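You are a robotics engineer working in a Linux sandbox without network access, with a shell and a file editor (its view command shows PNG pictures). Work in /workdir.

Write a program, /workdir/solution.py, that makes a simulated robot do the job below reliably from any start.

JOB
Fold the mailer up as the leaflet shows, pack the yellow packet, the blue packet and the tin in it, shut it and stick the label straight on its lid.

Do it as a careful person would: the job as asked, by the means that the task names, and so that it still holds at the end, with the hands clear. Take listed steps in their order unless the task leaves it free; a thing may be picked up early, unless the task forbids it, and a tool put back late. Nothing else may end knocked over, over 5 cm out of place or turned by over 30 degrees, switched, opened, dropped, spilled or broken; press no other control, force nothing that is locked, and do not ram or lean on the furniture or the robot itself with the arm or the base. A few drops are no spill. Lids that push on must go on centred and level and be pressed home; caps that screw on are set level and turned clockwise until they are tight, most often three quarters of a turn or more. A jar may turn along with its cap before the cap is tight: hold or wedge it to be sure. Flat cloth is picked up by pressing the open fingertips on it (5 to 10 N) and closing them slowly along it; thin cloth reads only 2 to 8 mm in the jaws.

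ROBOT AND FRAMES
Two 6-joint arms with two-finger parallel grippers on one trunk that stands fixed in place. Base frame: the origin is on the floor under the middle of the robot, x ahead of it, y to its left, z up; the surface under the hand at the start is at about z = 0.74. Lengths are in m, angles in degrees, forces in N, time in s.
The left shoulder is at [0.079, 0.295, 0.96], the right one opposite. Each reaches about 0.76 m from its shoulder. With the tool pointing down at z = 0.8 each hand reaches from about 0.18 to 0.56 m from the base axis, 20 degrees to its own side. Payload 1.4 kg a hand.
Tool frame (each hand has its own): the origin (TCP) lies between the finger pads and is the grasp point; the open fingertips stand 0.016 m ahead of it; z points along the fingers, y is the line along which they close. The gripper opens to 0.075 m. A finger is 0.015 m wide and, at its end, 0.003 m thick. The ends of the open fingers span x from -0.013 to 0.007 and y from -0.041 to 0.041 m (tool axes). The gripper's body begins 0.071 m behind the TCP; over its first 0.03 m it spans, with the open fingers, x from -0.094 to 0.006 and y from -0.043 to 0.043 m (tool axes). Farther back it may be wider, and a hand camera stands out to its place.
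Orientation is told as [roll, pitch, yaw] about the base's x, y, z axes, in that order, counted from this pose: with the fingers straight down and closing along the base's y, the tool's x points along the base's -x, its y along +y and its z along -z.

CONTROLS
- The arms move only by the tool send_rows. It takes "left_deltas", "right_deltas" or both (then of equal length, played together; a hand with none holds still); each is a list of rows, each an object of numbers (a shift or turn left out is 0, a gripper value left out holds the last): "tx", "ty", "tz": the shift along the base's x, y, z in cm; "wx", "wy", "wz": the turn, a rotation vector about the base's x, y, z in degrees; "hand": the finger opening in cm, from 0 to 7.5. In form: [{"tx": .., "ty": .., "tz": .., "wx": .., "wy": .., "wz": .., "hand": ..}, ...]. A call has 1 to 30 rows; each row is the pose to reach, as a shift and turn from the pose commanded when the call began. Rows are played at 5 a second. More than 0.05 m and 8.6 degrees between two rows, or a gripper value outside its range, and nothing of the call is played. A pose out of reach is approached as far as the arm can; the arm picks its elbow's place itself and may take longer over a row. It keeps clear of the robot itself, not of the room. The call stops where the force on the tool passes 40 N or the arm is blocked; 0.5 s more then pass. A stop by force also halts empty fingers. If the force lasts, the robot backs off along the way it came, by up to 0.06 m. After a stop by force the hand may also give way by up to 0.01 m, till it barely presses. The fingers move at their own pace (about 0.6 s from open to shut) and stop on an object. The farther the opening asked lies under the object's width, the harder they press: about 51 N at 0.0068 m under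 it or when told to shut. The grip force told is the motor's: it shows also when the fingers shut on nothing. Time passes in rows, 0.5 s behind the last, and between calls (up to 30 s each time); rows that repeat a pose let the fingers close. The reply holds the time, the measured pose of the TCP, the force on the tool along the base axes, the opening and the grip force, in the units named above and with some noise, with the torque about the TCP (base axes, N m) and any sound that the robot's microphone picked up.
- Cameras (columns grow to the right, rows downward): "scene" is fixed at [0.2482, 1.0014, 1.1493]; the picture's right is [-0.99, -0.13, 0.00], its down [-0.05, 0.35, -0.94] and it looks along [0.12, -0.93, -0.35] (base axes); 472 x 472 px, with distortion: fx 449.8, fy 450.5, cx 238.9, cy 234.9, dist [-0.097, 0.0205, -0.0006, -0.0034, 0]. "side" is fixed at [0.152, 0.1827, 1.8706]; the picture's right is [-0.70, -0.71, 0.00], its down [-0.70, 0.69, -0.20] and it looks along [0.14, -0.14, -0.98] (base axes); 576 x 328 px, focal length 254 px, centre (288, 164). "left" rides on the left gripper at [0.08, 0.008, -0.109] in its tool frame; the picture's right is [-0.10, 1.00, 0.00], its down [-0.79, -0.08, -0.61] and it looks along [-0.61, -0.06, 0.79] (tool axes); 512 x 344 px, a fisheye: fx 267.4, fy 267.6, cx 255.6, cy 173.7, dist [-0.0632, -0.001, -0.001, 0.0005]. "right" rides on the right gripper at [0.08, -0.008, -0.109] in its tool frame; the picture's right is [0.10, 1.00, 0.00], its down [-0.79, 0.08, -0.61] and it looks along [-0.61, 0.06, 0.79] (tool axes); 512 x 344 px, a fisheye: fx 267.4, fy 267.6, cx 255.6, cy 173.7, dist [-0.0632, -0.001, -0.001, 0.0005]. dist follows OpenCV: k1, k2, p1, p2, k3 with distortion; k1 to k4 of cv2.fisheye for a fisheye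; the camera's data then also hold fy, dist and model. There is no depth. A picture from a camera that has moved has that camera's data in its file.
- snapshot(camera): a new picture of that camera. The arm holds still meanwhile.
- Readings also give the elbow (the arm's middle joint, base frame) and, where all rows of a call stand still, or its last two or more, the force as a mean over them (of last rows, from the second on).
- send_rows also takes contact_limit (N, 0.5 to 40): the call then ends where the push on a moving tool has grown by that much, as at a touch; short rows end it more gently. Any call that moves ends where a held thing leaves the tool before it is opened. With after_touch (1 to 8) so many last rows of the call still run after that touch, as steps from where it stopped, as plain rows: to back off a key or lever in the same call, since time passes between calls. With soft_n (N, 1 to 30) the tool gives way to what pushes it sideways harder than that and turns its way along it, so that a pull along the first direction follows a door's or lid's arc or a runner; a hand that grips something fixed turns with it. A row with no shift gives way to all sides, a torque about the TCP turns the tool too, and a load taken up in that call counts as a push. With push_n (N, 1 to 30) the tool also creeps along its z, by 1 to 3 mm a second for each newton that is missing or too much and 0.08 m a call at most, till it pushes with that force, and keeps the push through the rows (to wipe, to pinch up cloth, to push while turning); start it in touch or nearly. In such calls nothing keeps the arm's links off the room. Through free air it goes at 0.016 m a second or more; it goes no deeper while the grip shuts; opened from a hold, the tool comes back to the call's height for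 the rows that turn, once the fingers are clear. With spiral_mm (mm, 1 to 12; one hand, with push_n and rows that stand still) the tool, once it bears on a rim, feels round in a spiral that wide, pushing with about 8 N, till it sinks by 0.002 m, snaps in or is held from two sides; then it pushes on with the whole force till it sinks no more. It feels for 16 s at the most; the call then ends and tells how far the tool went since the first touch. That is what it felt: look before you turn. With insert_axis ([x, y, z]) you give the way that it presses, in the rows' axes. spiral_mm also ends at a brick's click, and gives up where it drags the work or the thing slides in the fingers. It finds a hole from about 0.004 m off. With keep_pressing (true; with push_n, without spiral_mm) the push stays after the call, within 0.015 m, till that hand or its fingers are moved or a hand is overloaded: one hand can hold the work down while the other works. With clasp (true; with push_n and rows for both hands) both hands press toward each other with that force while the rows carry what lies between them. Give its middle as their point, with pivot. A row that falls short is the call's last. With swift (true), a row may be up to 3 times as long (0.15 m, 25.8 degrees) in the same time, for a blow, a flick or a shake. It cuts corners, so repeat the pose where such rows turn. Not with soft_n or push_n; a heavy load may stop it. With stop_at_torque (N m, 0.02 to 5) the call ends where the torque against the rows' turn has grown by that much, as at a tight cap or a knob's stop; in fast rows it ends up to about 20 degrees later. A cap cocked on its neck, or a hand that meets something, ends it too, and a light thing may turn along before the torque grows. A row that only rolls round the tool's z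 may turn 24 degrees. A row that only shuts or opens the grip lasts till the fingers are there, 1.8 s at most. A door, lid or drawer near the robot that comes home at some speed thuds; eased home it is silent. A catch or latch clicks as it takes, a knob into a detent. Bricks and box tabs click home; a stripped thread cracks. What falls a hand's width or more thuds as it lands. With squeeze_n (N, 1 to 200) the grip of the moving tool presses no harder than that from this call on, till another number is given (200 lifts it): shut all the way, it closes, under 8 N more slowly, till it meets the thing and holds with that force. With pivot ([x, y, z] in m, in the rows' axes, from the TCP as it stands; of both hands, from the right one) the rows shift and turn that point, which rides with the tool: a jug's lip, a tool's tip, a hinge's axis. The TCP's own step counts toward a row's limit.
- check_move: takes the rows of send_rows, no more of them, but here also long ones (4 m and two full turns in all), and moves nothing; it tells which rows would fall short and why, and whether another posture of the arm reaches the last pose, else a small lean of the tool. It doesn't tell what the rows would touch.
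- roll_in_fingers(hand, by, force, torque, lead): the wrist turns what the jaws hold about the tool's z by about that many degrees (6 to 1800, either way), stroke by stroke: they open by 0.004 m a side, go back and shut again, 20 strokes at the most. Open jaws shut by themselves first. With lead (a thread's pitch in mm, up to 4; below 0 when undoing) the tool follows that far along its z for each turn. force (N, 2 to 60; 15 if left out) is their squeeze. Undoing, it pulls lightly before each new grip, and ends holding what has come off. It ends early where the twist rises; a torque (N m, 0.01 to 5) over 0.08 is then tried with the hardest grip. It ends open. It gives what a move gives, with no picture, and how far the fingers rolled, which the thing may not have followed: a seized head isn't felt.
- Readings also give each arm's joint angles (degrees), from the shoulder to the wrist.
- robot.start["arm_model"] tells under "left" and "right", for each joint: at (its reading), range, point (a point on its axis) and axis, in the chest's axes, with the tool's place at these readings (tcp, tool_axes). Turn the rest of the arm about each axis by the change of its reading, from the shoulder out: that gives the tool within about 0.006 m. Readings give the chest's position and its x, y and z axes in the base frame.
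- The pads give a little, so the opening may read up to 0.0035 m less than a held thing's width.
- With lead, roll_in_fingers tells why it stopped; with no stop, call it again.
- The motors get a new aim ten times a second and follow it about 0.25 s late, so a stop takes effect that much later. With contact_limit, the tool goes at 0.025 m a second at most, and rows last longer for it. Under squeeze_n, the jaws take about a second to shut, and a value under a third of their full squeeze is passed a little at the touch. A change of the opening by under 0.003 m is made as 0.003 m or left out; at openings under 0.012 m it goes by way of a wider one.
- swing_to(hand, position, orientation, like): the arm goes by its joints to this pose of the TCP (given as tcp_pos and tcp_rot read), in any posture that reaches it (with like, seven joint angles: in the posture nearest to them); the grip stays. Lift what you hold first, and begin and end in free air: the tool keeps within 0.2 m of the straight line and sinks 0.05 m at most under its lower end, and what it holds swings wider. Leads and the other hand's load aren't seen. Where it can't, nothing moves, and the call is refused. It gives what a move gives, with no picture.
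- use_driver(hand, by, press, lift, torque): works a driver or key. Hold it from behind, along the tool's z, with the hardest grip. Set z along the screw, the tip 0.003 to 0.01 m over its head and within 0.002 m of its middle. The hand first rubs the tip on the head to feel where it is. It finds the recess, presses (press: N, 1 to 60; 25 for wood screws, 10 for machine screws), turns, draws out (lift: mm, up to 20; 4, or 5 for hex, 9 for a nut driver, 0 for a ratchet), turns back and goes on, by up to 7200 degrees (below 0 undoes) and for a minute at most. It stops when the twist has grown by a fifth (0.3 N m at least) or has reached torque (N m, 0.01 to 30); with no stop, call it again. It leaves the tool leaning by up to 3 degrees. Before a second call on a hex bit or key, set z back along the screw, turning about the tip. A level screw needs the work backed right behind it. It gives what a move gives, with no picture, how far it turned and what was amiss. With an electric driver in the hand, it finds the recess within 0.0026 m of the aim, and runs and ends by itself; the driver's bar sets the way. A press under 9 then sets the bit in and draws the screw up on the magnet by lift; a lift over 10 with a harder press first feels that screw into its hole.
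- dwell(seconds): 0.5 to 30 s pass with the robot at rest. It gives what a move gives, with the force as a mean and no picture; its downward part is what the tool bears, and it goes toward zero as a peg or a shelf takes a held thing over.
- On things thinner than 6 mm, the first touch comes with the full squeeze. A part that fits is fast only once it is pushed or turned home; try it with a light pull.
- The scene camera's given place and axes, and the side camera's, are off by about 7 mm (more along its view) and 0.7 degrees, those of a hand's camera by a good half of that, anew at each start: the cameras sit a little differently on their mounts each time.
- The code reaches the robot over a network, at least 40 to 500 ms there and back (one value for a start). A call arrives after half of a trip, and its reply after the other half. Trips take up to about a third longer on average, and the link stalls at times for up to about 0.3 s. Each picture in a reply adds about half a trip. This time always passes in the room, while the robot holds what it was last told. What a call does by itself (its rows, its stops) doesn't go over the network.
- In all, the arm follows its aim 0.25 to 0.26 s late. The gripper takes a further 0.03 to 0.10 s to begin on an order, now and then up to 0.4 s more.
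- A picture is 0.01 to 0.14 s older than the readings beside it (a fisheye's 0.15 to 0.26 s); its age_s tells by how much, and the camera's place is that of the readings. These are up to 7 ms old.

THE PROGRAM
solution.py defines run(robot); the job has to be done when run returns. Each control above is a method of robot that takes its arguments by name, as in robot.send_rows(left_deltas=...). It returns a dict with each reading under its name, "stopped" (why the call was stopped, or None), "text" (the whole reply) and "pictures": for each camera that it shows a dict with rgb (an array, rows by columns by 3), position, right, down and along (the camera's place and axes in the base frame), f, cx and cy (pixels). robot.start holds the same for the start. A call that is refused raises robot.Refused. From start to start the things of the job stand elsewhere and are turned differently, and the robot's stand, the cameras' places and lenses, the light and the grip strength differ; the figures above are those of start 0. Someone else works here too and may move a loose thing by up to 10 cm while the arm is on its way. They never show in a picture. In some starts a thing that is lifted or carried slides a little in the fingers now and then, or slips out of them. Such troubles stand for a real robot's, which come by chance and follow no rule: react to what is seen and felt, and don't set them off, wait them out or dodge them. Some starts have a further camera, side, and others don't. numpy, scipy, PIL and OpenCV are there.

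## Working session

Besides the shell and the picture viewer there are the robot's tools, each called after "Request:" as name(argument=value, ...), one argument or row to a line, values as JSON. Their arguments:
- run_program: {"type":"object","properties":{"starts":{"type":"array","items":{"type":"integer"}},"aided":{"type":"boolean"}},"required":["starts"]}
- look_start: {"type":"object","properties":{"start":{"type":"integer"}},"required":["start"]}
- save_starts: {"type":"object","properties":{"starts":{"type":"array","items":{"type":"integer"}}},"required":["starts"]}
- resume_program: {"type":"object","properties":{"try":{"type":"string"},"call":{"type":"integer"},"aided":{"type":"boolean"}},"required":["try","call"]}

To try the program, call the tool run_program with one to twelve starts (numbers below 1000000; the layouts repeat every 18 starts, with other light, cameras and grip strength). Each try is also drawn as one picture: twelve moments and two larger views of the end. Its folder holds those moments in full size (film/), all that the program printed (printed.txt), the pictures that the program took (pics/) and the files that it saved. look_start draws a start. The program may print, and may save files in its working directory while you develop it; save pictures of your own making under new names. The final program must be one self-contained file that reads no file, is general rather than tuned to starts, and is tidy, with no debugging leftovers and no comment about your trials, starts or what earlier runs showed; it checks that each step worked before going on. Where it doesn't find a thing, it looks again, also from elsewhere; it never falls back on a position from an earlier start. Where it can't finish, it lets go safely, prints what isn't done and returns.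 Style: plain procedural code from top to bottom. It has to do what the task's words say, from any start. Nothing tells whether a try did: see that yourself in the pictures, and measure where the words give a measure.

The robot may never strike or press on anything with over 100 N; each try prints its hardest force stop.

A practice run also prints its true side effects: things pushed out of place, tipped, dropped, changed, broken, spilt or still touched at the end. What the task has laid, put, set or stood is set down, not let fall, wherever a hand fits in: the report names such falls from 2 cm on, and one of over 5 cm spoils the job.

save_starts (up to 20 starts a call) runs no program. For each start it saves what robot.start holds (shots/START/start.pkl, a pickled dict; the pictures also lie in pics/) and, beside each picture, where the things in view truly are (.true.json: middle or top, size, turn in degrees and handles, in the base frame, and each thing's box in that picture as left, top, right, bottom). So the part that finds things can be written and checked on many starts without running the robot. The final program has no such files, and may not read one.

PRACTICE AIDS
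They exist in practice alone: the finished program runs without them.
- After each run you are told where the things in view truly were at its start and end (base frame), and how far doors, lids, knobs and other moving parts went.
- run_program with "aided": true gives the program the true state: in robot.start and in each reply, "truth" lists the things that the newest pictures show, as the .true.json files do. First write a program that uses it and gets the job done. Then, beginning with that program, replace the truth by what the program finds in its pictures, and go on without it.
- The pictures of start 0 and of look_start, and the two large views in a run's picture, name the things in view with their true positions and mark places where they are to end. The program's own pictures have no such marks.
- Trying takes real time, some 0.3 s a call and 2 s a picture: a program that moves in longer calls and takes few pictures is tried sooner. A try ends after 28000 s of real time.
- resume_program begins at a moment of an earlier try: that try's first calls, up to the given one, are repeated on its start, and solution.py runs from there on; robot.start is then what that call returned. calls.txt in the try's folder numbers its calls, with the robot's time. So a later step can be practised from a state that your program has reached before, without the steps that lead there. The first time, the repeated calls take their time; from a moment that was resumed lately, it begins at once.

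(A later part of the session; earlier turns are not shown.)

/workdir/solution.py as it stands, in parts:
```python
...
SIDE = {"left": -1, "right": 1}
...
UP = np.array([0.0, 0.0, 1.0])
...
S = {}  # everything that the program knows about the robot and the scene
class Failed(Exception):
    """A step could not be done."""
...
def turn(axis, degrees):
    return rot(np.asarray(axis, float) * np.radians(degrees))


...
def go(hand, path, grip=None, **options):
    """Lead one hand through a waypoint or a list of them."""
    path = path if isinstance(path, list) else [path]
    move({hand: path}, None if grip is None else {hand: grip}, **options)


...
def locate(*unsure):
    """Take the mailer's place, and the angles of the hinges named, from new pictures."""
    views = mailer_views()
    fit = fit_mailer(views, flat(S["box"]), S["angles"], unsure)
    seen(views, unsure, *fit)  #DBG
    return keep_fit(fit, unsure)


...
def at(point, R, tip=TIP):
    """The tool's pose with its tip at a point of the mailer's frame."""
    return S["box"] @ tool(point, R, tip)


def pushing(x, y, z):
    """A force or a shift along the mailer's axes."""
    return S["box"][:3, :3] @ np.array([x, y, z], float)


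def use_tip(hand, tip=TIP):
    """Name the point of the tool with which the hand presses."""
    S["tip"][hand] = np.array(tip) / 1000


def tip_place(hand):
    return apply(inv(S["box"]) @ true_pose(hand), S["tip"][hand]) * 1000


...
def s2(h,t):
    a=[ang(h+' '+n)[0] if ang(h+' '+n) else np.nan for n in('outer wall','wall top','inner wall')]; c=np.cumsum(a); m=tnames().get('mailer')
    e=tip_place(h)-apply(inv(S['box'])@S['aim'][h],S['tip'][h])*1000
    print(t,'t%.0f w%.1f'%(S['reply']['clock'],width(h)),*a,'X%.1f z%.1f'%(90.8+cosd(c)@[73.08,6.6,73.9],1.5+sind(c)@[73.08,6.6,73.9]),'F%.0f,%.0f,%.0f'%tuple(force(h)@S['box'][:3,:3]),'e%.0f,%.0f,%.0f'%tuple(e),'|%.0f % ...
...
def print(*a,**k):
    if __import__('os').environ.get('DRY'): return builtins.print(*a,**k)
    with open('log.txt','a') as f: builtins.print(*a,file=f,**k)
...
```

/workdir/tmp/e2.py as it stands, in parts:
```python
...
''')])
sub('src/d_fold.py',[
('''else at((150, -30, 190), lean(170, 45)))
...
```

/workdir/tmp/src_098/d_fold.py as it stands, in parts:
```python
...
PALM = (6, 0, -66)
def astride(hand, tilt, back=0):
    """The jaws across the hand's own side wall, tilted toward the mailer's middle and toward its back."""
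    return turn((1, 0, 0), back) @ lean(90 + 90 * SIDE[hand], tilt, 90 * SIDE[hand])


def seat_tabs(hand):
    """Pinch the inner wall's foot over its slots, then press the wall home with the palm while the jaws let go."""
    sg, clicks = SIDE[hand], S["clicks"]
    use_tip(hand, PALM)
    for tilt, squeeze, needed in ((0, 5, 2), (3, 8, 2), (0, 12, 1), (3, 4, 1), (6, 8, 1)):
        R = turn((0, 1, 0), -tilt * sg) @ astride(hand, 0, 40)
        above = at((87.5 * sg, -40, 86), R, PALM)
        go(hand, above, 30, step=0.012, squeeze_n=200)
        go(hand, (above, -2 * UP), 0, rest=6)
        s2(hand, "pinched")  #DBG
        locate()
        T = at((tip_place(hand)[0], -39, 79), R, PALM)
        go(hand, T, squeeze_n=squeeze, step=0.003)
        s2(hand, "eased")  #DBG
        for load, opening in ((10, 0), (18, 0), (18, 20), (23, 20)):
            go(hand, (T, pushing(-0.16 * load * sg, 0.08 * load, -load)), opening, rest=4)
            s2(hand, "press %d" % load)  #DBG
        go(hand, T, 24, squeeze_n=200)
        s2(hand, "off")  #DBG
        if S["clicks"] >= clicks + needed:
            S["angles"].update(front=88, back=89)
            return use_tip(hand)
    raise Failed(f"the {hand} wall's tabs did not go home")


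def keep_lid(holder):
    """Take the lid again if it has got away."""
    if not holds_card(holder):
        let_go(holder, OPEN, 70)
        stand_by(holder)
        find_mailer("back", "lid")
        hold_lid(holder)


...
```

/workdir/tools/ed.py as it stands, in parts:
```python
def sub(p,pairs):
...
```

```bash
cd /workdir && cat > tmp/e99.py <<'EOF'
import sys; sys.path.insert(0,'tools')
from ed import sub
sub('src/d_fold.py',[(('def seat_tabs(hand):','def keep_lid(holder):'),'''def palm_press(hand, R, squeeze, presses):
    """Bear on the side wall's top with the palm, with these forces at these openings of the jaws."""
    locate()
    T = at((tip_place(hand)[0], -39, 79), R, PALM)
    go(hand, T, squeeze_n=squeeze, step=0.003)
    s2(hand, "eased")  #DBG
    for load, opening in presses:
        go(hand, (T, pushing(-0.16 * load * SIDE[hand], 0.08 * load, -load)), opening, rest=4)
        s2(hand, "press %d" % load)  #DBG
    go(hand, T, 24, squeeze_n=200)
    s2(hand, "off")  #DBG


def seat_tabs(hand):
    """Pinch the inner wall's foot over its slots, then press the wall home with the palm while the jaws let go."""
    sg, clicks = SIDE[hand], S["clicks"]
    use_tip(hand, PALM)
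    for tilt, squeeze, needed in ((0, 5, 2), (3, 8, 2), (0, 12, 1), (3, 4, 1), (6, 8, 1)):
        R = turn((0, 1, 0), -tilt * sg) @ astride(hand, 0, 40)
        above = at((87.5 * sg, -40, 86), R, PALM)
        go(hand, above, 30, step=0.012, squeeze_n=200)
        go(hand, (above, -2 * UP), 0, rest=6)
        s2(hand, "pinched")  #DBG
        palm_press(hand, R, squeeze, ((10, 0), (18, 0), (18, 20), (23, 20)))
        if S["clicks"] >= clicks + needed:
            S["angles"].update(front=88, back=89)
            locate()
            print("#DBG palm", tip_place(hand))
            if tip_place(hand)[1] < -46:  # the mailer has slid, and the palm bore on its front wall
                palm_press(hand, R, 200, ((15, 24), (23, 24)))
            return use_tip(hand)
    raise Failed(f"the {hand} wall's tabs did not go home")


''')])
EOF
python3 tmp/e99.py && python3 tools/final.py && cp -r src tmp/src_099 && grep -n "def palm_press" -A32 solution.py && cat src/b_blank.py src/c_model.py
```

```text
undefined set()
unused set()
2223 lines; >120: 0 max 120
no docstring: ['start_up']
1631:def palm_press(hand, R, squeeze, presses):
1632-    """Bear on the side wall's top with the palm, with these forces at these openings of the jaws."""
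1633-    locate()
1634-    T = at((tip_place(hand)[0], -39, 79), R, PALM)
1635-    go(hand, T, squeeze_n=squeeze, step=0.003)
1636-    for load, opening in presses:
1637-        go(hand, (T, pushing(-0.16 * load * SIDE[hand], 0.08 * load, -load)), opening, rest=4)
1638-    go(hand, T, 24, squeeze_n=200)
1639-
1640-
1641-def seat_tabs(hand):
1642-    """Pinch the inner wall's foot over its slots, then press the wall home with the palm while the jaws let go."""
1643-    sg, clicks = SIDE[hand], S["clicks"]
1644-    use_tip(hand, PALM)
1645-    for tilt, squeeze, needed in ((0, 5, 2), (3, 8, 2), (0, 12, 1), (3, 4, 1), (6, 8, 1)):
1646-        R = turn((0, 1, 0), -tilt * sg) @ astride(hand, 0, 40)
1647-        above = at((87.5 * sg, -40, 86), R, PALM)
1648-        go(hand, above, 30, step=0.012, squeeze_n=200)
1649-        go(hand, (above, -2 * UP), 0, rest=6)
1650-        palm_press(hand, R, squeeze, ((10, 0), (18, 0), (18, 20), (23, 20)))
1651-        if S["clicks"] >= clicks + needed:
1652-            S["angles"].update(front=88, back=89)
1653-            locate()
1654-            if tip_place(hand)[1] < -46:  # the mailer has slid, and the palm bore on its front wall
1655-                palm_press(hand, R, 200, ((15, 24), (23, 24)))
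1656-            return use_tip(hand)
1657-    raise Failed(f"the {hand} wall's tabs did not go home")
1658-
1659-
1660-def keep_lid(holder):
1661-    """Take the lid again if it has got away."""
1662-    if not holds_card(holder):
1663-        let_go(holder, OPEN, 70)


# ---------------------------------------------------------------- the flat blank

CARD = 0.0027
HALF_OUTLINE = [
    (10, -126), (87.3, -126), (87.3, -124), (113, -123), (137.5, -108), (137.5, -55.5), (164, -55.5), (164, -52),
    (170.5, -51), (241.5, -48), (241.5, -37), (244, -36), (244, -19), (241.5, -18), (241.5, 18), (244, 19), (244, 36),
    (241.5, 37), (241.5, 48), (170.5, 51), (164, 52), (164, 55.5), (137.5, 55.5), (137.5, 108), (113, 123), (87.3, 124),
    (82, 128), (95, 133), (110, 141), (125, 153), (138, 166), (143.5, 175), (143.5, 202), (80, 224), (79.3, 231),
    (75, 232), (75, 278), (72, 287), (65, 294.5), (55, 297.5)]
OUTLINE = np.array(HALF_OUTLINE + [(-x, y) for x, y in HALF_OUTLINE[::-1]]) / 1000


def plane(middle, reach, cell, height=0.0):
    """A square grid of points at a height over the table."""
    steps = np.arange(-reach, reach, cell)
    return np.stack(np.meshgrid(middle[0] + steps, middle[1] + steps, [TABLE + height], indexing="ij"), -1)[:, :, 0]


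def match(evidence, grid, patches, yaws):
    """The place where a pattern of weighted polygons suits the evidence on the grid best, and how well (1 at most)."""
    cell = grid[1, 0, 0] - grid[0, 0, 0]
    half, best = int(np.linalg.norm(patches[0][0], axis=1).max() / cell) + 1, (None, -np.inf)
    for yaw in yaws:
        pattern = np.zeros((2 * half + 1,) * 2, np.float32)
        for outline, weight in patches:
            corners = outline @ turn(UP, yaw)[:2, :2].T / cell + half
            cv2.fillPoly(pattern, [np.round(corners[:, ::-1] * 16).astype(np.int32)], weight, shift=4)
        scores = cv2.matchTemplate(evidence.astype(np.float32), pattern, cv2.TM_CCORR) / abs(pattern).sum()
        i, j = np.unravel_index(scores.argmax(), scores.shape)
        if scores[i, j] > best[1]:
            best = on_table(*grid[i + half, j + half, :2], yaw), scores[i, j]
    return best


def along_edges(polygon, spacing):
    """Points along an anticlockwise polygon, with the direction of the edge at each."""
    points, directions = [], []
    for a, b in zip(polygon, np.roll(polygon, -1, 0)):
        count = int(np.linalg.norm(b - a) / spacing)
        points += [a + (b - a) * (i + 0.5) / count for i in range(count)]
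        directions += [unit(b - a)] * count
    return np.array(points), np.array(directions)


def search_blank(views):
    """The flat blank's rough pose, and how well the pictures agree with it."""
    grid, evidence = plane((0.45, 0.03), 0.62, 0.005), 0
    for view in views:
        pixels = project(view, grid)
        lit = sample(view["light"], pixels) > 0.5 * np.percentile(view["light"], 70)
        evidence = evidence + np.clip((sample(view["pink"], pixels) - 0.17) * 12, -1, 1) * lit
    surround = (OUTLINE - (0, 0.05)) * 1.14 + (0, 0.05)
    return match(np.clip(evidence, -1, 1), grid, [(surround, -0.7), (OUTLINE, 1)], range(0, 360, 4))


def pink_edges(view, pixels, normals, reach):
    """How far along each normal the picture turns from pink to plain, and whether it does."""
    steps = np.arange(-reach - 3, reach + 3.1, 0.5)
    probe = pixels[:, None] + normals[:, None] * steps[:, None]
    pink, light = sample(view["pink"], probe, np.nan), sample(view["light"], probe)
    drop = np.nan_to_num(pink[:, 4:-8] - pink[:, 8:-4])
    drop *= (pink[:, :-12] > 0.2) & (pink[:, 12:] < 0.17)
    drop *= (light[:, :-12] > 35) & (light[:, 12:] > 0.7 * light[:, :-12])
    rows, j = np.arange(len(drop)), np.clip(drop.argmax(1), 1, drop.shape[1] - 2)
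    before, peak, after = drop[rows, j - 1], drop[rows, j], drop[rows, j + 1]
    fine = np.clip(0.5 * (before - after) / np.minimum(before - 2 * peak + after, -1e-6), -1, 1)
    return steps[6:-6][j] + 0.5 * fine, peak > 0.08


def image_normals(view, points, tangents, outward, T=None):
    """Pixels of points on an outline, and the outward normals there in the picture."""
    pixels = project(view, points, T)
    t = project(view, points + tangents * 1e-3, T) - pixels
    normals = t[:, ::-1] * [1, -1] / (np.linalg.norm(t, axis=1, keepdims=True) + 1e-9)
    flip = ((project(view, points + outward * 1e-3, T) - pixels) * normals).sum(1) < 0
    normals[flip] *= -1
    return pixels, normals


def fit_blank(view, blank):
    """The camera's pose in the blank's frame from the outline, with its weight matrix; None if it does not fit."""
    points, tangents = along_edges(OUTLINE, 0.004)
    keep = (abs(points[:, 0]) > 0.011) | (points[:, 1] > 0)
    points = np.c_[points, np.full(len(points), CARD / 2)][keep]
    tangents = np.c_[tangents, np.zeros(len(tangents))][keep]
    T = inv(blank) @ view["pose"]
    for reach in (24, 16, 10, 6, 4, 3):
        pixels, normals = image_normals(view, points, tangents, np.cross(tangents, UP), T)
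        offsets, good = pink_edges(view, pixels, normals, reach)
        if good.sum() < 100:
            return None
        target = (pixels + normals * offsets[:, None])[good]

        def misfit(x):
            errors = ((project(view, points[good], T @ nudge(x)) - target) * normals[good]).sum(1)
            return np.r_[errors, x[3:] * 50]

        fit = least_squares(misfit, np.zeros(6), loss="soft_l1", f_scale=reach / 6, x_scale=0.01, max_nfev=8)
        T = T @ nudge(fit.x)
    if np.median(abs(fit.fun)) > 0.55:
        return None
    spread = np.linalg.inv(fit.jac.T @ fit.jac) + np.diag([0.002] * 3 + [0.0006] * 3) ** 2
    return T, np.linalg.cholesky(np.linalg.inv(spread)).T


# ---------------------------------------------------------------- calibration of the arms on the blank

def solve_calibration(shots, blanks):
    """Joint offsets, camera mounts and the blank's poses that explain all shots; returns the last shot's misfit."""
    prior = np.tile(np.r_[np.radians([1.5, 1.5, 1.5, 3, 2, 3]), np.radians([0.4] * 3), [0.004] * 3], 2)

    def misfit(x):
        errors = [x[:24] / prior]
        for hand, q, T, weight, index in shots:
            arm = x[12 * HANDS.index(hand):][:12]
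            D = inv(on_table(*x[24 + 3 * index:][:3]) @ T) @ camera_pose(hand, q, arm[:6], arm[6:])
            errors.append(weight @ np.r_[cv2.Rodrigues(D[:3, :3])[0].ravel(), D[:3, 3]])
        return np.concatenate(errors)

    start = np.concatenate([np.r_[S["offset"][h], S["mount"][h]] for h in HANDS] + [flat(b) for b in blanks])
    scale = np.r_[prior, [0.01, 0.01, 1] * len(blanks)]
    fit = least_squares(misfit, start, x_scale=scale, max_nfev=8)
    return fit.x, np.linalg.norm(fit.fun[-6:])


def keep_calibration(x, blanks):
    for i, hand in enumerate(HANDS):
        S["aim"][hand] = fk(hand, ik(hand, S["aim"][hand])[0] - S["offset"][hand] + x[12 * i:12 * i + 6])
        S["offset"][hand], S["mount"][hand] = x[12 * i:12 * i + 6], x[12 * i + 6:12 * i + 12]
    blanks[:] = [on_table(*b) for b in x[24:].reshape(-1, 3)]
    S["box"] = blanks[-1]


def parked(hand):
    """Out to the hand's own side."""
    return pose(axes((0.25, 0, -1), (-1, 0, 0)), (0.3, -0.42 * SIDE[hand], 0.98))


def calibration_poses(hand, count):
    """Varied, reachable poses in free air from which the hand's camera sees the blank."""
    rng = np.random.default_rng(1)
    middle = apply(S["box"], (0, 0.05, 0))
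    out = unit((middle - shoulder(hand)) * [1, 1, 0])
    found = []
    for _ in range(1500):
        z = turn(UP, rng.uniform(-100, 100)) @ out * np.tan(np.radians(rng.uniform(0, 50))) - UP
        R = axes(z, turn(UP, rng.uniform(-105, 105)) @ -out)
        sight = R @ unit((-0.4, 0, 0.9))
        if sight[2] > -0.6:
            continue
        camera = middle + sight * rng.uniform(0.22, 0.3) / sight[2] + np.r_[rng.uniform(-0.04, 0.04, 2), 0]
        T = pose(R, camera - R @ (0.08, 0, -0.109))
        q, margin = ik(hand, T)
        x, y, height = apply(T, [(0, 0.04, 0.016), (0, -0.04, 0.016), (-0.094, 0, -0.06), (0.1, 0, -0.11)]).T
        if margin > 12 and height.min() > TABLE + 0.11 and 0.22 < x.min() and x.max() < 0.57:
            if (y * SIDE[hand]).max() < 0.2:
                found.append((q, T))
    if len(found) < count:
        raise Failed("no place to look at the blank from")
    joints = np.array([q for q, _ in found]) * [2, 1.5, 1, 1, 1, 0.7]
    chosen = [int(np.linalg.norm(joints - joints.mean(0), axis=1).argmin())]
    while len(chosen) < count:
        chosen.append(int(np.linalg.norm(joints[:, None] - joints[chosen], axis=2).min(1).argmax()))
    order = chosen[:1]
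    while len(order) < count:
        order.append(min(set(chosen) - set(order), key=lambda i: abs(joints[i] - joints[order[-1]]).max()))
    return [found[i][1] for i in order]


def glide_path(hand, T):
    """Through free air, by the joints, never lower than the lower end, and over the feeder."""
    floor = min(S["aim"][hand][2, 3], T[2, 3])
    path = [shifted(P, UP * max(0, floor - P[2, 3])) for P in joint_path(hand, S["aim"][hand], T)]
    if min(room_to_feeder(*balls(hand, P)) for P in path) > 0.03:
        return path
    print("#DBG over the feeder", hand)
    return [shifted(P, UP * max(0, TABLE + 0.125 - P[2, 3])) for P in [S["aim"][hand]] + path] + [T]


def glide(hand, T, grip=None):
    go(hand, glide_path(hand, T), grip, rest=4)


def overlook(hand, point, far):
    """A picture of a point from as nearly above as the hand's camera gets."""
    for tilt in range(-12, 60, 4):
        R = lean(radial(hand, point)[1], tilt)
        T = pose(R, point - R @ (nominal_mount(hand)[:3, 3] + far * unit((-0.33, 0, 1))))
        if can_reach(hand, T, 12):
            glide(hand, T, OPEN)
            break
    return look(hand)


def spot_blank():
    """Look for the flat blank from either side; if it does not show, also from over the table with each hand."""
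    move({h: joint_path(h, S["aim"][h], parked(h)) for h in HANDS}, {h: OPEN for h in HANDS})
    views = [look("scene"), look("left"), look("right")]
    S["box"], share = search_blank(views)
    for hand, ahead in product(HANDS, (0.38, 0.52)):
        if share < 0.5:
            views.append(overlook(hand, np.array([ahead, 0, TABLE]), 0.32))
            glide(hand, parked(hand))
            S["box"], share = search_blank(views)
    if share < 0.3:
        raise Failed("the blank was not found")


def calibrate():
    """Find the blank, and learn from pictures of it how far each arm's readings are off."""
    spot_blank()
    shots, blanks = [], []
    for hand in HANDS:
        for T in calibration_poses(hand, 8):
            glide(hand, T)
            view = look(hand)
            guess = S["box"]
            fit = fit_blank(view, guess) if any(s[0] == hand for s in shots) else None
            if fit is None:
                guess = search_blank([view])[0]
                fit = fit_blank(view, guess)
            if fit is None:
                print("#DBG no fit")
                continue
            blanks += [] if blanks else [guess]
            x, misfit = solve_calibration(shots + [(hand, view["joints"], *fit, len(blanks) - 1)], blanks)
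            if misfit > 7:  # the blank has been moved
                blanks.append(on_table(*flat(view["pose"] @ inv(fit[0]))))
                x, misfit = solve_calibration(shots + [(hand, view["joints"], *fit, len(blanks) - 1)], blanks)
            shots.append((hand, view["joints"], *fit, len(blanks) - 1))
            keep_calibration(x, blanks)
        glide(hand, parked(hand))
        if sum(s[0] == hand for s in shots) < 5:
            raise Failed("the blank was not seen well enough")


# ---------------------------------------------------------------- the mailer's panels

def both_ways(half):
    return half + [(-x, y) for x, y in half[::-1]]


def mailer_panels():
    """name: (parent, hinge's distance from the middle, way out from the hinge, outline), in mm on the flat blank."""
    panels = {
        "base": (None, 0, (0, 0), both_ways([(90.7, -54), (90.7, 54)])),
        "front": ("base", 54, (0, -1), both_ways([(10, -126), (87.3, -126), (87.3, -54)])),
        "back": ("base", 54, (0, 1), both_ways([(87.3, 54), (87.3, 127)])),
        "lid": ("back", 127, (0, 1), both_ways([(79.3, 127), (79.3, 231.6)])),
        "tuck": ("lid", 231.6, (0, 1), both_ways([(75, 231.6), (75, 278), (72, 287), (65, 294.5), (55, 297.5)]))}
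    ear = [(87.3, 56), (137.5, 56), (137.5, 108), (113, 123), (87.3, 124)]
    sided = {
        "front ear": ("front", 87.3, [(x, -y) for x, y in ear[::-1]]),
        "back ear": ("back", 87.3, ear),
        "wing": ("lid", 79.3, [(79.3, 128), (95, 133), (110, 141), (125, 153), (138, 166), (143.5, 175), (143.5, 202),
                               (79.3, 224)]),
        "outer": ("base", 90.7, [(90.7, -55.5), (164, -55.5), (164, 55.5), (90.7, 55.5)]),
        "top": ("outer", 164, [(164, -52), (170.5, -51), (170.5, 51), (164, 52)]),
        "inner": ("top", 170.5, [(170.5, -51), (241.5, -48), (241.5, -37), (244, -36), (244, -19), (241.5, -18),
                                 (241.5, 18), (244, 19), (244, 36), (241.5, 37), (241.5, 48), (170.5, 51)])}
    for hand, sg in SIDE.items():
        for name, (parent, hinge, outline) in sided.items():
            parent = parent if parent in panels else f"{hand} {parent}"
            panels[f"{hand} {name}"] = (parent, hinge, (sg, 0), [(sg * x, y) for x, y in outline[::sg]])
    return panels


PANELS = mailer_panels()


def folded(angles):
    """For each panel, the pose that takes it from the flat blank to where these hinge angles put it."""
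    frames = {None: np.eye(4)}
    for name, (parent, hinge, out, _) in PANELS.items():
        R = turn((out[1], -out[0], 0), angles.get(name, 0))
        point = np.array([out[0] * hinge / 1000, out[1] * hinge / 1000, CARD / 2])
        frames[name] = frames[parent] @ pose(R, point - R @ point)
    return frames
```

```bash
cd /workdir && cat src/c_table.py
```

```text
# ---------------------------------------------------------------- fingertip work in the mailer's frame (mm)

TIP = np.array([0, 0, 16.0])


def at(point, R, tip=TIP):
    """The tool's pose with its tip at a point of the mailer's frame."""
    return S["box"] @ tool(point, R, tip)


def pushing(x, y, z):
    """A force or a shift along the mailer's axes."""
    return S["box"][:3, :3] @ np.array([x, y, z], float)


def use_tip(hand, tip=TIP):
    """Name the point of the tool with which the hand presses."""
    S["tip"][hand] = np.array(tip) / 1000


def tip_place(hand):
    return apply(inv(S["box"]) @ true_pose(hand), S["tip"][hand]) * 1000


def is_resisted(hand):
    """Whether something bears the hand's push; in free air the soft arm runs ahead of its aim."""
    ahead = apply(true_pose(hand), S["tip"][hand]) - apply(S["aim"][hand], S["tip"][hand])
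    print("#DBG ahead %.1f" % (ahead @ unit(S["push"][hand]) * 1000))
    return ahead @ unit(S["push"][hand]) < 0.0085


def travel(hand, T, grip=None, **options):
    """To a pose by the joints."""
    go(hand, joint_path(hand, S["aim"][hand], T), grip, **options)


def backed(T, distance):
    return shifted(T, -T[:3, 2] * distance / 1000)


def draw_back(hand, distance):
    """Along the tool's own axis."""
    go(hand, [S["aim"][hand], backed(S["aim"][hand], distance)], rest=0)


# ---------------------------------------------------------------- handling the goods

GOOD_RIM = dense(np.array([(1, 1), (-1, 1), (-1, -1), (1, -1)]) * GOOD[:2] / 2)
LEFT_LOOKOUTS = [(0.45, 0.33), (0.6, 0.35), (0.45, 0.48), (0.32, 0.35), (0.52, 0.2), (0.68, 0.28), (0.62, 0.48),
                 (0.38, 0.18)]
RIGHT_LOOKOUTS = [(0.42, -0.33), (0.3, -0.33), (0.53, -0.33), (0.42, -0.2), (0.42, -0.46), (0.6, -0.42), (0.56, -0.2)]


def search_goods(names):
    """Look for these goods where they last were, then all over the table's left part."""
    missing = set(names)
    near = [S["goods"][name][:2, 3] for name in names if name in S["goods"]]
    for x, y in near + LEFT_LOOKOUTS:
        missing -= note_goods(overlook("left", np.array([x, y, TABLE]), 0.32))
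        if not missing:
            return
    raise Failed("no picture shows the " + " or the ".join(sorted(missing)))


def search_label():
    """Look for the label where it last was, then all over the table's right part."""
    near = [S["feeder"][:2, 3]] if S["feeder"][2, 3] else []
    for x, y in near + RIGHT_LOOKOUTS:
        place = find_label(overlook("right", np.array([x, y, TABLE + LABEL_HEIGHT]), 0.28))
        if place is not None:
            S["feeder"] = place
            dbg_place("label", place)  #DBG
            return
    raise Failed("the label was not found")


def good_grasp(place, tilt):
    """The left tool astride a good that lies at this place, tilted along its length."""
    return place @ tool((0, 0, 3.5 + 6 * sind(tilt)), lean(0, tilt))


def can_grasp(place, tilt):
    grasp = good_grasp(place, tilt)
    return all(can_reach("left", T, 10) for T in (grasp, shifted(grasp, UP * 0.04), backed(grasp, 100)))


def way_to_grasp(place, tilts=(18, 22, 26)):
    """The first tilt at which a good can be taken, with its place turned to suit; None if there is none."""
    ways = ((tilt, place @ pose(turn(UP, flip))) for tilt in tilts for flip in (0, 180))
    return next((way for way in ways if can_grasp(way[1], way[0])), None)


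def room_beside(name):
    """How far (mm) the other goods lie from where this one is grasped."""
    rims = [apply(inv(S["goods"][name]) @ place, GOOD_RIM) for other, place in S["goods"].items() if other != name]
    return min([32] + [from_block(rim, 0, (0.03, 0.023, 1)).min() * 1000 for rim in rims])


def hook_good(place, lengthwise):
    """With the shut fingers, draw a good nearer, or else lengthwise out from beside another."""
    middle, ends = place[:3, 3], apply(place, [(0.035, 0, 0), (-0.035, 0, 0)])
    near, far = sorted(ends, key=lambda point: radial("left", point)[0])
    out = unit((near - shoulder("left")) * (1, 1, 0))
    slant = abs(out @ place[:3, 1])
    if lengthwise:
        far = max(ends, key=lambda point: np.linalg.norm(point[:2] - (0.46, 0.36)))
        ways = [(2 * far - middle, unit(far - middle), tilt, 0) for tilt in (20, 35, 50)]
    elif slant < 0.55:  # the fingers would slide along its side, so they go behind its far end
        ways = [(2 * far - middle, unit(far - middle), tilt, 2.5) for tilt in (35, 50)]
    else:
        ways = [(near + out * (0.023 / max(slant, 0.66) + 0.012), out, tilt, 2.5) for tilt in (50, 35)]
    ways += [(near + UP * 0.005 - out * less, out, 60, 3) for less in (0, 0.012)]  # at arm's length they drag its top
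    for point, out, tilt, load in ways:
        hook = tool((point + UP * 0.011) * 1000, lean(radial("left", point)[1], tilt, -90))
        drawn = shifted(hook, -out * 0.085)
        if can_reach("left", hook, 0 if tilt == 60 else 3) and can_reach("left", drawn, 3):
            print("#DBG way", slant, tilt, radial("left", middle))
            glide("left", shifted(hook, UP * 0.03 - out * 0.03), 0)
            go("left", shifted(hook, UP * 0.012), step=0.015, rest=0)
            go("left", [hook, (hook, -load * UP)], step=0.003)
            go("left", [(drawn, -load * UP), drawn, shifted(drawn, UP * 0.04)], step=0.008)
            return
    raise Failed("a thing to be packed lies out of reach")


def holds_good():
    return abs(width("left") - 45) < 5


def pick_good(names):
    """Take up the first of these goods that is easy to get at. Gives its name and the tool's tilt."""
    use_tip("left")
    misses = 0
    for _ in range(14):
        ways = {name: way_to_grasp(S["goods"][name], (18, 22, 26, 10, 30, 2, -8)) for name in names}
        name = min(names, key=lambda name: (ways[name] is None, -min(room_beside(name), 20)))
        if ways[name] is None or room_beside(name) < 10:
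            print("#DBG hook", name, room_beside(name))
            search_goods([name])
            hook_good(S["goods"][name], ways[name] is not None)
            search_goods(names)
            continue
        tilt, place = ways[name]
        glide("left", backed(good_grasp(place, tilt), 100), OPEN)
        if name not in note_goods(look("left")):
            search_goods([name])
            continue
        seen_at = min(S["goods"][name], S["goods"][name] @ pose(turn(UP, 180)), key=lambda T: gap(T, place)[1])
        if gap(seen_at, place)[0] > 0.012 or gap(seen_at, place)[1] > 8 or room_beside(name) < 10:
            continue
        opening = 43 + room_beside(name)
        grasp = good_grasp(seen_at @ pose(p=(0, (0, 0, 1, -1)[misses % 4] * (opening - 43) / 4000, 0)), tilt)
        go("left", shifted(grasp, UP * 0.03), opening, rest=0)
        go("left", grasp, step=0.004)
        if true_pose("left")[2, 3] < grasp[2, 3] + 0.009:
            go("left", grasp, 0, squeeze_n=25)
        sh("left", "picked")  #DBG
        if holds_good():
            go("left", shifted(grasp, UP * 0.035), step=0.012)
        if holds_good():
            return name, tilt
        misses += 1
        go("left", [(S["aim"]["left"], np.zeros(3), opening), shifted(grasp, UP * 0.035), backed(grasp, 100)])
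        search_goods([name])
    raise Failed(f"the {name} could not be picked up")


def set_down(T):
    """Lower the held good until it bears, and let it go."""
    go("left", shifted(T, UP * 0.01), step=0.015, rest=0)
    go("left", [T, (T, -3 * UP)], step=0.003)
    sh("left", "set")  #DBG
    go("left", T, 54)


def out_of_the_way(place, reach=0.3):
    rim = apply(place, GOOD_RIM)[:, :2]
    return min(np.linalg.norm(rim - middle, axis=1).min() for middle in (S["work"], (0.41, 0.14))) > reach


def parking_place(name, tilt):
    """A free place beside the working area from which the good is easy to take again."""
    others = np.vstack([apply(T, GOOD_RIM) for other, T in S["goods"].items() if other != name])
    choices = product(np.arange(S["edge"] + 0.04, 0.6, 0.02), np.arange(0.54, 0.2, -0.02), range(-45, 106, 15))
    places = [on_table(*choice) for choice in choices]
    places.sort(key=lambda T: np.linalg.norm(T[:2, 3] - (0.3, 0.6)) + 0.0003 * abs(flat(T)[2] - 70))
    for reach, place in product((0.3, 0.285, 0.27), places):
        if out_of_the_way(place, reach) and from_block(apply(inv(place), others), 0, (0.07, 0.05, 1)).min() > 0:
            if can_grasp(place, tilt) and way_to_grasp(place):
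                return place
    raise Failed(f"no room to put the {name} aside")


def clear_goods():
    """Put aside what lies where the blank will be turned, and bring nearer what is hard to reach."""
    put = dict.fromkeys(HUES, np.eye(4))
    for _ in range(9):
        names = [name for name, place in S["goods"].items()
                 if gap(place, put[name])[0] > 0.02 and not (out_of_the_way(place) and way_to_grasp(place))]
        if not names:
            return glide("left", parked("left"), OPEN)
        name, tilt = pick_good(sorted(names, key=lambda name: np.linalg.norm(S["goods"][name][:2, 3] - (0.36, 0.56))))
        place = parking_place(name, tilt)
        above = shifted(good_grasp(place, tilt), UP * 0.035)
        glide("left", above)
        if holds_good():
            grasp = good_grasp(place @ pose(p=(-slide_in_fingers(name, tilt) / 1000, 0, 0)), tilt)
            go("left", shifted(grasp, UP * 0.035), rest=0)
            set_down(grasp)
            go("left", shifted(grasp, UP * 0.035), rest=0)
            S["goods"][name] = put[name] = place
        search_goods([name])
    raise Failed("the goods could not be put aside")


# ---------------------------------------------------------------- turning the flat blank

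# Pairs of opposite edges by which the blank can be clasped: a point on each, and the way into the card from the first.
CLASPS = [((-x, y), (x, y), 0) for x, y in ((137.5, -86), (137.5, 86), (143.5, 188), (241.5, 0), (75, 256))]
CLASPS += [((x, -126), (x, 297.5), 90) for x in (-42, 42, -22, 22)]
CLASPS = [(a + (way,), b + (way + 180,))[::order] for a, b, way in CLASPS for order in (1, -1)]
MIDDLE = pose(p=(0, 0.045, 0))
CLASP_OPENING = 16


def clasp_pose(hand, box, edge, roll, out=0, z=0):
    """One fingertip on the card; the other, a little lower but clear of the table, against its edge."""
    x, y, way = edge
    inward = box[:3, :3] @ (cosd(way), sind(way), 0)
    along = cross(UP, inward)
    point = apply(box, (x / 1000, y / 1000, 0))
    far, heading = radial(hand, point)
    tilt = np.clip(np.interp(far, (0.38, 0.6), (6, 55)) * (along @ (cosd(heading), sind(heading), 0)), -40, 40)
    R = turn(along, -5.4) @ axes(along * sind(tilt) - UP * cosd(tilt), along * roll)
    pad = (-1, -np.sign(R[:, 1] @ inward) * CLASP_OPENING / 2, 16)
    return tool(point * 1000 - inward * out + UP * (z + 1.2 + 6 * abs(sind(tilt))), R, pad)


def plan_stroke(goal, slipped):
    """How to clasp the blank, not by holds that have slipped, and the places it can then be led through to the goal."""
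    start, end = flat(S["box"] @ MIDDLE), flat(goal @ MIDDLE)
    end[2] = start[2] + wrap(end[2] - start[2])
    turning = np.r_[end[:2], start[2]]
    way = [*np.linspace(start, turning, int(np.linalg.norm(turning - start) / 0.015) + 1, endpoint=False),
           *np.linspace(turning, end, int(abs(end - start)[2] / 5) + 2)]
    way = [on_table(*place) @ inv(MIDDLE) for place in way]

    def fits(box, holds, z=0):
        poses = [clasp_pose(hand, box, *hold, 0, z) for hand, hold in zip(HANDS, holds)]
        on_top = all(apply(T, TIP / 1000)[0] > nearest for T in poses)
        return on_top and all(can_reach(h, T, margin, room) for h, T in zip(HANDS, poses)) and apart(*poses) > 0.07

    best = (None, [])
    for room, nearest, margin in product((0, -0.005, -0.01), S["edge"] - np.arange(0.02, 0.12, 0.03), (8, 3)):
        for edges, rolls in product(CLASPS, product((1, -1), repeat=2)):
            holds = list(zip(edges, rolls))
            if holds not in slipped and fits(way[0], holds, 50):
                count = next((i for i, box in enumerate(way) if not fits(box, holds)), len(way))
                best = max(best, (dict(zip(HANDS, holds)), way[:count]), key=lambda plan: len(plan[1]))
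        if len(best[1]) >= min(5, len(way)):
            break
    if len(best[1]) < 2:
        if slipped:
            return plan_stroke(goal, slipped[1:])
        raise Failed("the blank cannot be turned from where it lies")
    return best


def find_blank():
    """Locate the flat blank; if it is not where it was, search the table, then also with the hands out of the way."""
    for attempt in range(3):
        if locate():
            return
        if attempt:
            move({hand: glide_path(hand, parked(hand)) for hand in HANDS}, dict.fromkeys(HANDS, OPEN), rest=4)
        S["box"] = search_blank([look("scene"), look("left"), look("right")])[0]
    if not locate():
        raise Failed("the blank is not to be seen")


def clasped(holds, boxes, out, z, inward=0, down=0):
    """Both hands' waypoints on the blank at these places, pressing inward and down."""
    return {hand: [(clasp_pose(hand, box, edge, roll, out, z),
                    box[:3, :3] @ (inward * cosd(edge[2]), inward * sind(edge[2]), -down)) for box in boxes]
            for hand, (edge, roll) in holds.items()}


def turn_blank():
    """Bring the blank to the working area, with its lid to the left."""
    goal, slipped = on_table(*S["work"], 5) @ inv(MIDDLE), []
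    for _ in range(14):
        if gap(S["box"], goal)[0] < 0.022 and gap(S["box"], goal)[1] < 6:
            return
        holds, way = plan_stroke(goal, slipped)
        print("#DBG stroke", np.round(flat(way[0]), 3), np.round(flat(way[-1]), 3), holds)
        for hand in HANDS:
            use_tip(hand)
        above = clasped(holds, way[:1], 8, 50)
        move({hand: glide_path(hand, above[hand][0][0]) for hand in HANDS}, dict.fromkeys(HANDS, CLASP_OPENING), rest=4)
        find_blank()
        if gap(S["box"], way[0])[0] > 0.012 or gap(S["box"], way[0])[1] > 5:
            continue
        move(clasped(holds, [S["box"]], 8, 8), step=0.02, rest=0)
        move(clasped(holds, [S["box"]], 8, 0, 0, 3), step=0.003)
        sh("left", "landed")  #DBG
        sh("right", "landed")  #DBG
        move(clasped(holds, [S["box"]], 0, 0, 2.5, 3), step=0.003)
        sh("left", "clasped")  #DBG
        sh("right", "clasped")  #DBG
        for i in range(1, len(way), 5):
            move(clasped(holds, way[i:i + 5], 0, 0, 2.5, 3), step=0.009, rest=1)
            S["box"] = way[i:i + 5][-1]
            sh("left", "led")  #DBG
            sh("right", "led")  #DBG
            if max(gap(S["aim"][hand], true_pose(hand))[0] for hand in HANDS) > 0.02:
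                break
        move(clasped(holds, [S["box"]], 4, 0, 0, 1), step=0.004, rest=0)
        lifts = {hand: [shifted(true_pose(hand), UP * z) for z in (0.01, 0.04, 0.06, 0.08, 0.1)] for hand in HANDS}
        move({hand: lifts[hand][:2] + [T for T in lifts[hand][2:] if spare(hand, T) > 3] for hand in HANDS}, rest=4)
        find_blank()
        rims = [apply(box, RIM) for box in (way[0], S["box"], way[-1])]
        if np.linalg.norm(rims[2] - rims[1]) > 0.5 * np.linalg.norm(rims[2] - rims[0]):
            print("#DBG slipped")
            slipped.append(list(holds.values()))
    raise Failed("the blank could not be turned")


def choose_work_area():
    """The table reaches at least as near as the things on it; it is free as far as the blank, or for its length."""
    nearest = [apply(place, GOOD_RIM)[:, 0].min() for place in S["goods"].values()]
    S["edge"] = min(*nearest, S["feeder"][0, 3] - 0.03, S["box"][0, 3] - 0.085, (S["box"] @ MIDDLE)[0, 3] - 0.1, 0.35)
    farthest = max(apply(S["box"], RIM)[:, 0].max(), np.interp(S["edge"], (0.27, 0.31), (0.635, 0.7)))
    S["work"] = np.array([min(farthest, 0.7) - 0.26, np.clip(S["feeder"][1, 3] + 0.37, 0.1, 0.16)])


def set_out():
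    """Find the label and the goods, and choose where to work."""
    search_label()
    glide("right", parked("right"))
    search_goods(HUES)
    choose_work_area()
```

Request:
run_program(
  starts=[320,321,322,323,324,325,326,327,328,329,330,331],
  aided=false,
)

```text
start 320: the program ran to its end; ended at 1206 s after 624 calls; force stops 0; side effects: none; picture: runs/099_start320/film.png
truly, at the start (base frame, m): mailer middle [0.451, -0.053, 0.741], turned -71.0 degrees; packet middle [0.453, 0.265, 0.748], turned -93.0 degrees; mailer inside top [0.455, -0.052, 0.743], turned -71.0 degrees; packet middle [0.615, 0.382, 0.748], turned 1.0 degrees; tin middle [0.639, 0.274, 0.748], turned -78.0 degrees; label middle [0.442, -0.36, 0.815], turned -119.0 degrees; mailer front wall middle [0.366, -0.082, 0.741], turned to -0.0 degrees (shut 90.0, open 0.0); mailer left inner wall middle [0.385, 0.142, 0.741], turned to 0.0 degrees (shut 90.0, open 0.0); mailer right front ear middle [0.402, -0.187, 0.741], turned to -0.0 degrees (shut 90.0, open 0.0); mailer left front ear middle [0.331, 0.024, 0.741], turned to -0.0 degrees (shut 90.0, open 0.0); mailer left wall top middle [0.398, 0.105, 0.741], turned to 0.0 degrees (shut 90.0, open 0.0); mailer left outer wall middle [0.411, 0.067, 0.741], turned to -0.0 degrees (shut 90.0, open 0.0); mailer right outer wall middle [0.492, -0.174, 0.741], turned to -0.0 degrees (shut 90.0, open 0.0); mailer right wall top middle [0.505, -0.212, 0.741], turned to 0.0 degrees (shut 90.0, open 0.0); mailer left back ear middle [0.5, 0.081, 0.741], turned to 0.0 degrees (shut 90.0, open 0.0); mailer back wall middle [0.537, -0.024, 0.741], turned to -0.0 degrees (shut 90.0, open 0.0)
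truly, at the end (base frame, m): mailer middle [0.451, -0.063, 0.741], turned -82.0 degrees; packet middle [0.45, -0.057, 0.751], turned 99.0 degrees; mailer inside top [0.455, -0.062, 0.743], turned -82.0 degrees; packet middle [0.45, -0.059, 0.767], turned -79.0 degrees; tin middle [0.447, -0.059, 0.783], turned -79.0 degrees; label middle [0.451, -0.075, 0.814], turned -83.0 degrees; label feeder middle [0.475, -0.378, 0.777], turned -119.0 degrees; mailer right wall top middle [0.463, -0.15, 0.815], turned to 90.3 degrees (shut 90.0, open 0.0); mailer right outer wall middle [0.463, -0.153, 0.778], turned to 89.6 degrees (shut 90.0, open 0.0); mailer right inner wall middle [0.462, -0.146, 0.779], turned to 89.2 degrees (shut 90.0, open 0.0); mailer right lid wing middle [0.464, -0.138, 0.785], turned to 95.9 degrees (shut 90.0, open 0.0); mailer right back ear middle [0.492, -0.145, 0.776], turned to 89.5 degrees (shut 90.0, open 0.0); mailer front wall middle [0.397, -0.07, 0.778], turned to 89.3 degrees (shut 90.0, open 0.0); mailer tuck flap middle [0.4, -0.07, 0.777], turned to 88.2 degrees (shut 90.0, open 0.0); mailer lid middle [0.451, -0.063, 0.812], turned to 91.5 degrees (shut 90.0, open 0.0)
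truly, parts that move: mailer front wall turns from 90 (shut) to 0 (open) degrees: -0 at the start, -0.1 to 141.3 on the way, 89.3 at the end; mailer left inner wall turns from 90 (shut) to 0 (open) degrees: 0 at the start, 0 to 104.9 on the way, 90.8 at the end; mailer right front ear turns from 90 (shut) to 0 (open) degrees: -0 at the start, -11.8 to 166 on the way, 89.5 at the end; mailer left front ear turns from 90 (shut) to 0 (open) degrees: -0 at the start, -11.8 to 164 on the way, 89.5 at the end; mailer left wall top turns from 90 (shut) to 0 (open) degrees: 0 at the start, 0 to 98.9 on the way, 88.6 at the end; mailer left outer wall turns from 90 (shut) to 0 (open) degrees: -0 at the start, -0.4 to 90.4 on the way, 89.6 at the end; mailer right outer wall turns from 90 (shut) to 0 (open) degrees: -0 at the start, -0.2 to 90.4 on the way, 89.6 at the end; mailer right wall top turns from 90 (shut) to 0 (open) degrees: 0 at the start, 0 to 96.4 on the way, 90.3 at the end
The mailer is folded, packed, shut and labelled.

start 321: the program ran to its end; ended at 1121 s after 650 calls; force stops 0; side effects: none; picture: runs/099_start321/film.png
truly, at the start (base frame, m): mailer middle [0.491, 0.023, 0.741], turned -130.0 degrees; packet middle [0.343, 0.178, 0.748], turned 168.0 degrees; mailer inside top [0.494, 0.021, 0.743], turned -130.0 degrees; packet middle [0.421, 0.365, 0.748], turned 127.0 degrees; tin middle [0.603, 0.302, 0.748], turned 9.0 degrees; label middle [0.566, -0.299, 0.815], turned -123.0 degrees; mailer front wall middle [0.422, 0.081, 0.741], turned to 0.0 degrees (shut 90.0, open 0.0); mailer left front ear middle [0.494, 0.166, 0.741], turned to -0.0 degrees (shut 90.0, open 0.0); mailer right front ear middle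 [0.351, -0.005, 0.741], turned to -0.0 degrees (shut 90.0, open 0.0); mailer right inner wall middle [0.359, -0.136, 0.741], turned to 0.0 degrees (shut 90.0, open 0.0); label feeder middle [0.598, -0.319, 0.777], turned -123.0 degrees; mailer left outer wall middle [0.573, 0.121, 0.741], turned to -0.0 degrees (shut 90.0, open 0.0); mailer left wall top middle [0.598, 0.152, 0.741], turned to 0.0 degrees (shut 90.0, open 0.0); mailer right wall top middle [0.384, -0.105, 0.741], turned to 0.0 degrees (shut 90.0, open 0.0); mailer left inner wall middle [0.624, 0.182, 0.741], turned to 0.0 degrees (shut 90.0, open 0.0); mailer right outer wall middle [0.41, -0.075, 0.741], turned to -0.0 degrees (shut 90.0, open 0.0)
truly, at the end (base frame, m): mailer middle [0.43, -0.063, 0.741], turned -82.0 degrees; packet middle [0.426, -0.062, 0.751], turned 101.0 degrees; mailer inside top [0.434, -0.063, 0.743], turned -82.0 degrees; packet middle [0.424, -0.062, 0.767], turned 101.0 degrees; tin middle [0.424, -0.063, 0.783], turned -79.0 degrees; label middle [0.428, -0.078, 0.814], turned -82.0 degrees; mailer right wall top middle [0.443, -0.15, 0.815], turned to 89.4 degrees (shut 90.0, open 0.0); mailer right front ear middle [0.413, -0.154, 0.777], turned to 89.5 degrees (shut 90.0, open 0.0); mailer right outer wall middle [0.444, -0.153, 0.778], turned to 89.6 degrees (shut 90.0, open 0.0); mailer right inner wall middle [0.443, -0.146, 0.779], turned to 90.1 degrees (shut 90.0, open 0.0); mailer right lid wing middle [0.444, -0.139, 0.785], turned to 95.8 degrees (shut 90.0, open 0.0); label feeder middle [0.598, -0.319, 0.777], turned -123.0 degrees; mailer right back ear middle [0.472, -0.146, 0.776], turned to 89.5 degrees (shut 90.0, open 0.0); mailer front wall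 middle [0.377, -0.071, 0.778], turned to 89.3 degrees (shut 90.0, open 0.0); mailer tuck flap middle [0.38, -0.071, 0.777], turned to 88.2 degrees (shut 90.0, open 0.0); mailer lid middle [0.431, -0.063, 0.812], turned to 91.5 degrees (shut 90.0, open 0.0)
truly, parts that move: mailer front wall turns from 90 (shut) to 0 (open) degrees: 0 at the start, 0 to 141 on the way, 89.3 at the end; mailer left front ear turns from 90 (shut) to 0 (open) degrees: -0 at the start, -9.5 to 166.3 on the way, 89.5 at the end; mailer right front ear turns from 90 (shut) to 0 (open) degrees: -0 at the start, -9.5 to 165.4 on the way, 89.5 at the end; mailer right inner wall turns from 90 (shut) to 0 (open) degrees: 0 at the start, 0 to 112.7 on the way, 90.1 at the end; mailer left outer wall turns from 90 (shut) to 0 (open) degrees: -0 at the start, -0.1 to 90.4 on the way, 89.6 at the end; mailer left wall top turns from 90 (shut) to 0 (open) degrees: 0 at the start, 0 to 98.8 on the way, 88.5 at the end; mailer right wall top turns from 90 (shut) to 0 (open) degrees: 0 at the start, 0 to 94.5 on the way, 89.4 at the end; mailer left inner wall turns from 90 (shut) to 0 (open) degrees: 0 at the start, 0 to 103 on the way, 91 at the end
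The mailer is folded, packed, shut and labelled.

start 322: the program ran to its end; ended at 1128 s after 627 calls; force stops 0; side effects: none; picture: runs/099_start322/film.png
truly, at the start (base frame, m): mailer middle [0.341, 0.116, 0.741], turned -55.0 degrees; packet middle [0.309, 0.427, 0.748], turned 106.0 degrees; mailer inside top [0.345, 0.118, 0.743], turned -55.0 degrees; packet middle [0.395, 0.484, 0.748], turned -99.0 degrees; tin middle [0.527, 0.416, 0.748], turned 35.0 degrees; label middle [0.425, -0.234, 0.815], turned -127.0 degrees; mailer front wall middle [0.267, 0.065, 0.741], turned to -0.0 degrees (shut 90.0, open 0.0); mailer right front ear middle [0.331, -0.027, 0.741], turned to -0.0 degrees (shut 90.0, open 0.0); mailer right outer wall middle [0.414, 0.011, 0.741], turned to -0.0 degrees (shut 90.0, open 0.0); mailer left front ear middle [0.205, 0.157, 0.741], turned to -0.0 degrees (shut 90.0, open 0.0); mailer right wall top middle [0.436, -0.022, 0.741], turned to 0.0 degrees (shut 90.0, open 0.0); mailer left inner wall middle [0.224, 0.286, 0.741], turned to 0.0 degrees (shut 90.0, open 0.0); mailer right inner wall middle [0.459, -0.054, 0.741], turned to 0.0 degrees (shut 90.0, open 0.0); mailer left lid wing middle [0.428, 0.305, 0.741], turned to 0.0 degrees (shut 90.0, open 0.0); mailer left outer wall middle [0.269, 0.221, 0.741], turned to -0.0 degrees (shut 90.0, open 0.0); mailer back wall middle [0.416, 0.167, 0.741], turned to -0.0 degrees (shut 90.0, open 0.0)
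truly, at the end (base frame, m): mailer middle [0.436, -0.03, 0.741], turned -81.0 degrees; packet middle [0.426, -0.027, 0.751], turned -80.0 degrees; packet middle [0.425, -0.027, 0.767], turned 100.0 degrees; tin middle [0.424, -0.024, 0.783], turned -80.0 degrees; label middle [0.442, -0.044, 0.814], turned -81.0 degrees; label feeder middle [0.455, -0.257, 0.777], turned -127.0 degrees; mailer right wall top middle [0.449, -0.117, 0.815], turned to 89.0 degrees (shut 90.0, open 0.0); mailer right outer wall middle [0.45, -0.12, 0.778], turned to 89.6 degrees (shut 90.0, open 0.0); mailer right inner wall middle [0.448, -0.113, 0.779], turned to 90.4 degrees (shut 90.0, open 0.0); mailer right lid wing middle [0.449, -0.105, 0.785], turned to 98.2 degrees (shut 90.0, open 0.0); mailer right back ear middle [0.478, -0.112, 0.776], turned to 89.5 degrees (shut 90.0, open 0.0); mailer front wall middle [0.382, -0.039, 0.778], turned to 89.3 degrees (shut 90.0, open 0.0); mailer tuck flap middle [0.385, -0.038, 0.777], turned to 88.2 degrees (shut 90.0, open 0.0); mailer lid middle [0.436, -0.03, 0.812], turned to 91.5 degrees (shut 90.0, open 0.0); mailer left wall top middle [0.422, 0.056, 0.815], turned to 87.1 degrees (shut 90.0, open 0.0)
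truly, parts that move: mailer front wall turns from 90 (shut) to 0 (open) degrees: -0 at the start, -0 to 141.5 on the way, 89.3 at the end; mailer right front ear turns from 90 (shut) to 0 (open) degrees: -0 at the start, -11.7 to 166.5 on the way, 89.5 at the end; mailer right outer wall turns from 90 (shut) to 0 (open) degrees: -0 at the start, -0.2 to 90.4 on the way, 89.6 at the end; mailer left front ear turns from 90 (shut) to 0 (open) degrees: -0 at the start, -11.7 to 166.7 on the way, 89.5 at the end; mailer right wall top turns from 90 (shut) to 0 (open) degrees: 0 at the start, 0 to 94.3 on the way, 89 at the end; mailer left inner wall turns from 90 (shut) to 0 (open) degrees: 0 at the start, 0 to 105.3 on the way, 92.3 at the end; mailer right inner wall turns from 90 (shut) to 0 (open) degrees: 0 at the start, 0 to 111.1 on the way, 90.4 at the end; mailer left lid wing turns from 90 (shut) to 0 (open) degrees: 0 at the start, -0.8 to 157.6 on the way, 90.3 at the end
The mailer is folded, packed, shut and labelled.

start 323: the program ran to its end; ended at 1162 s after 603 calls; force stops 0; side effects: none; picture: runs/099_start323/film.png
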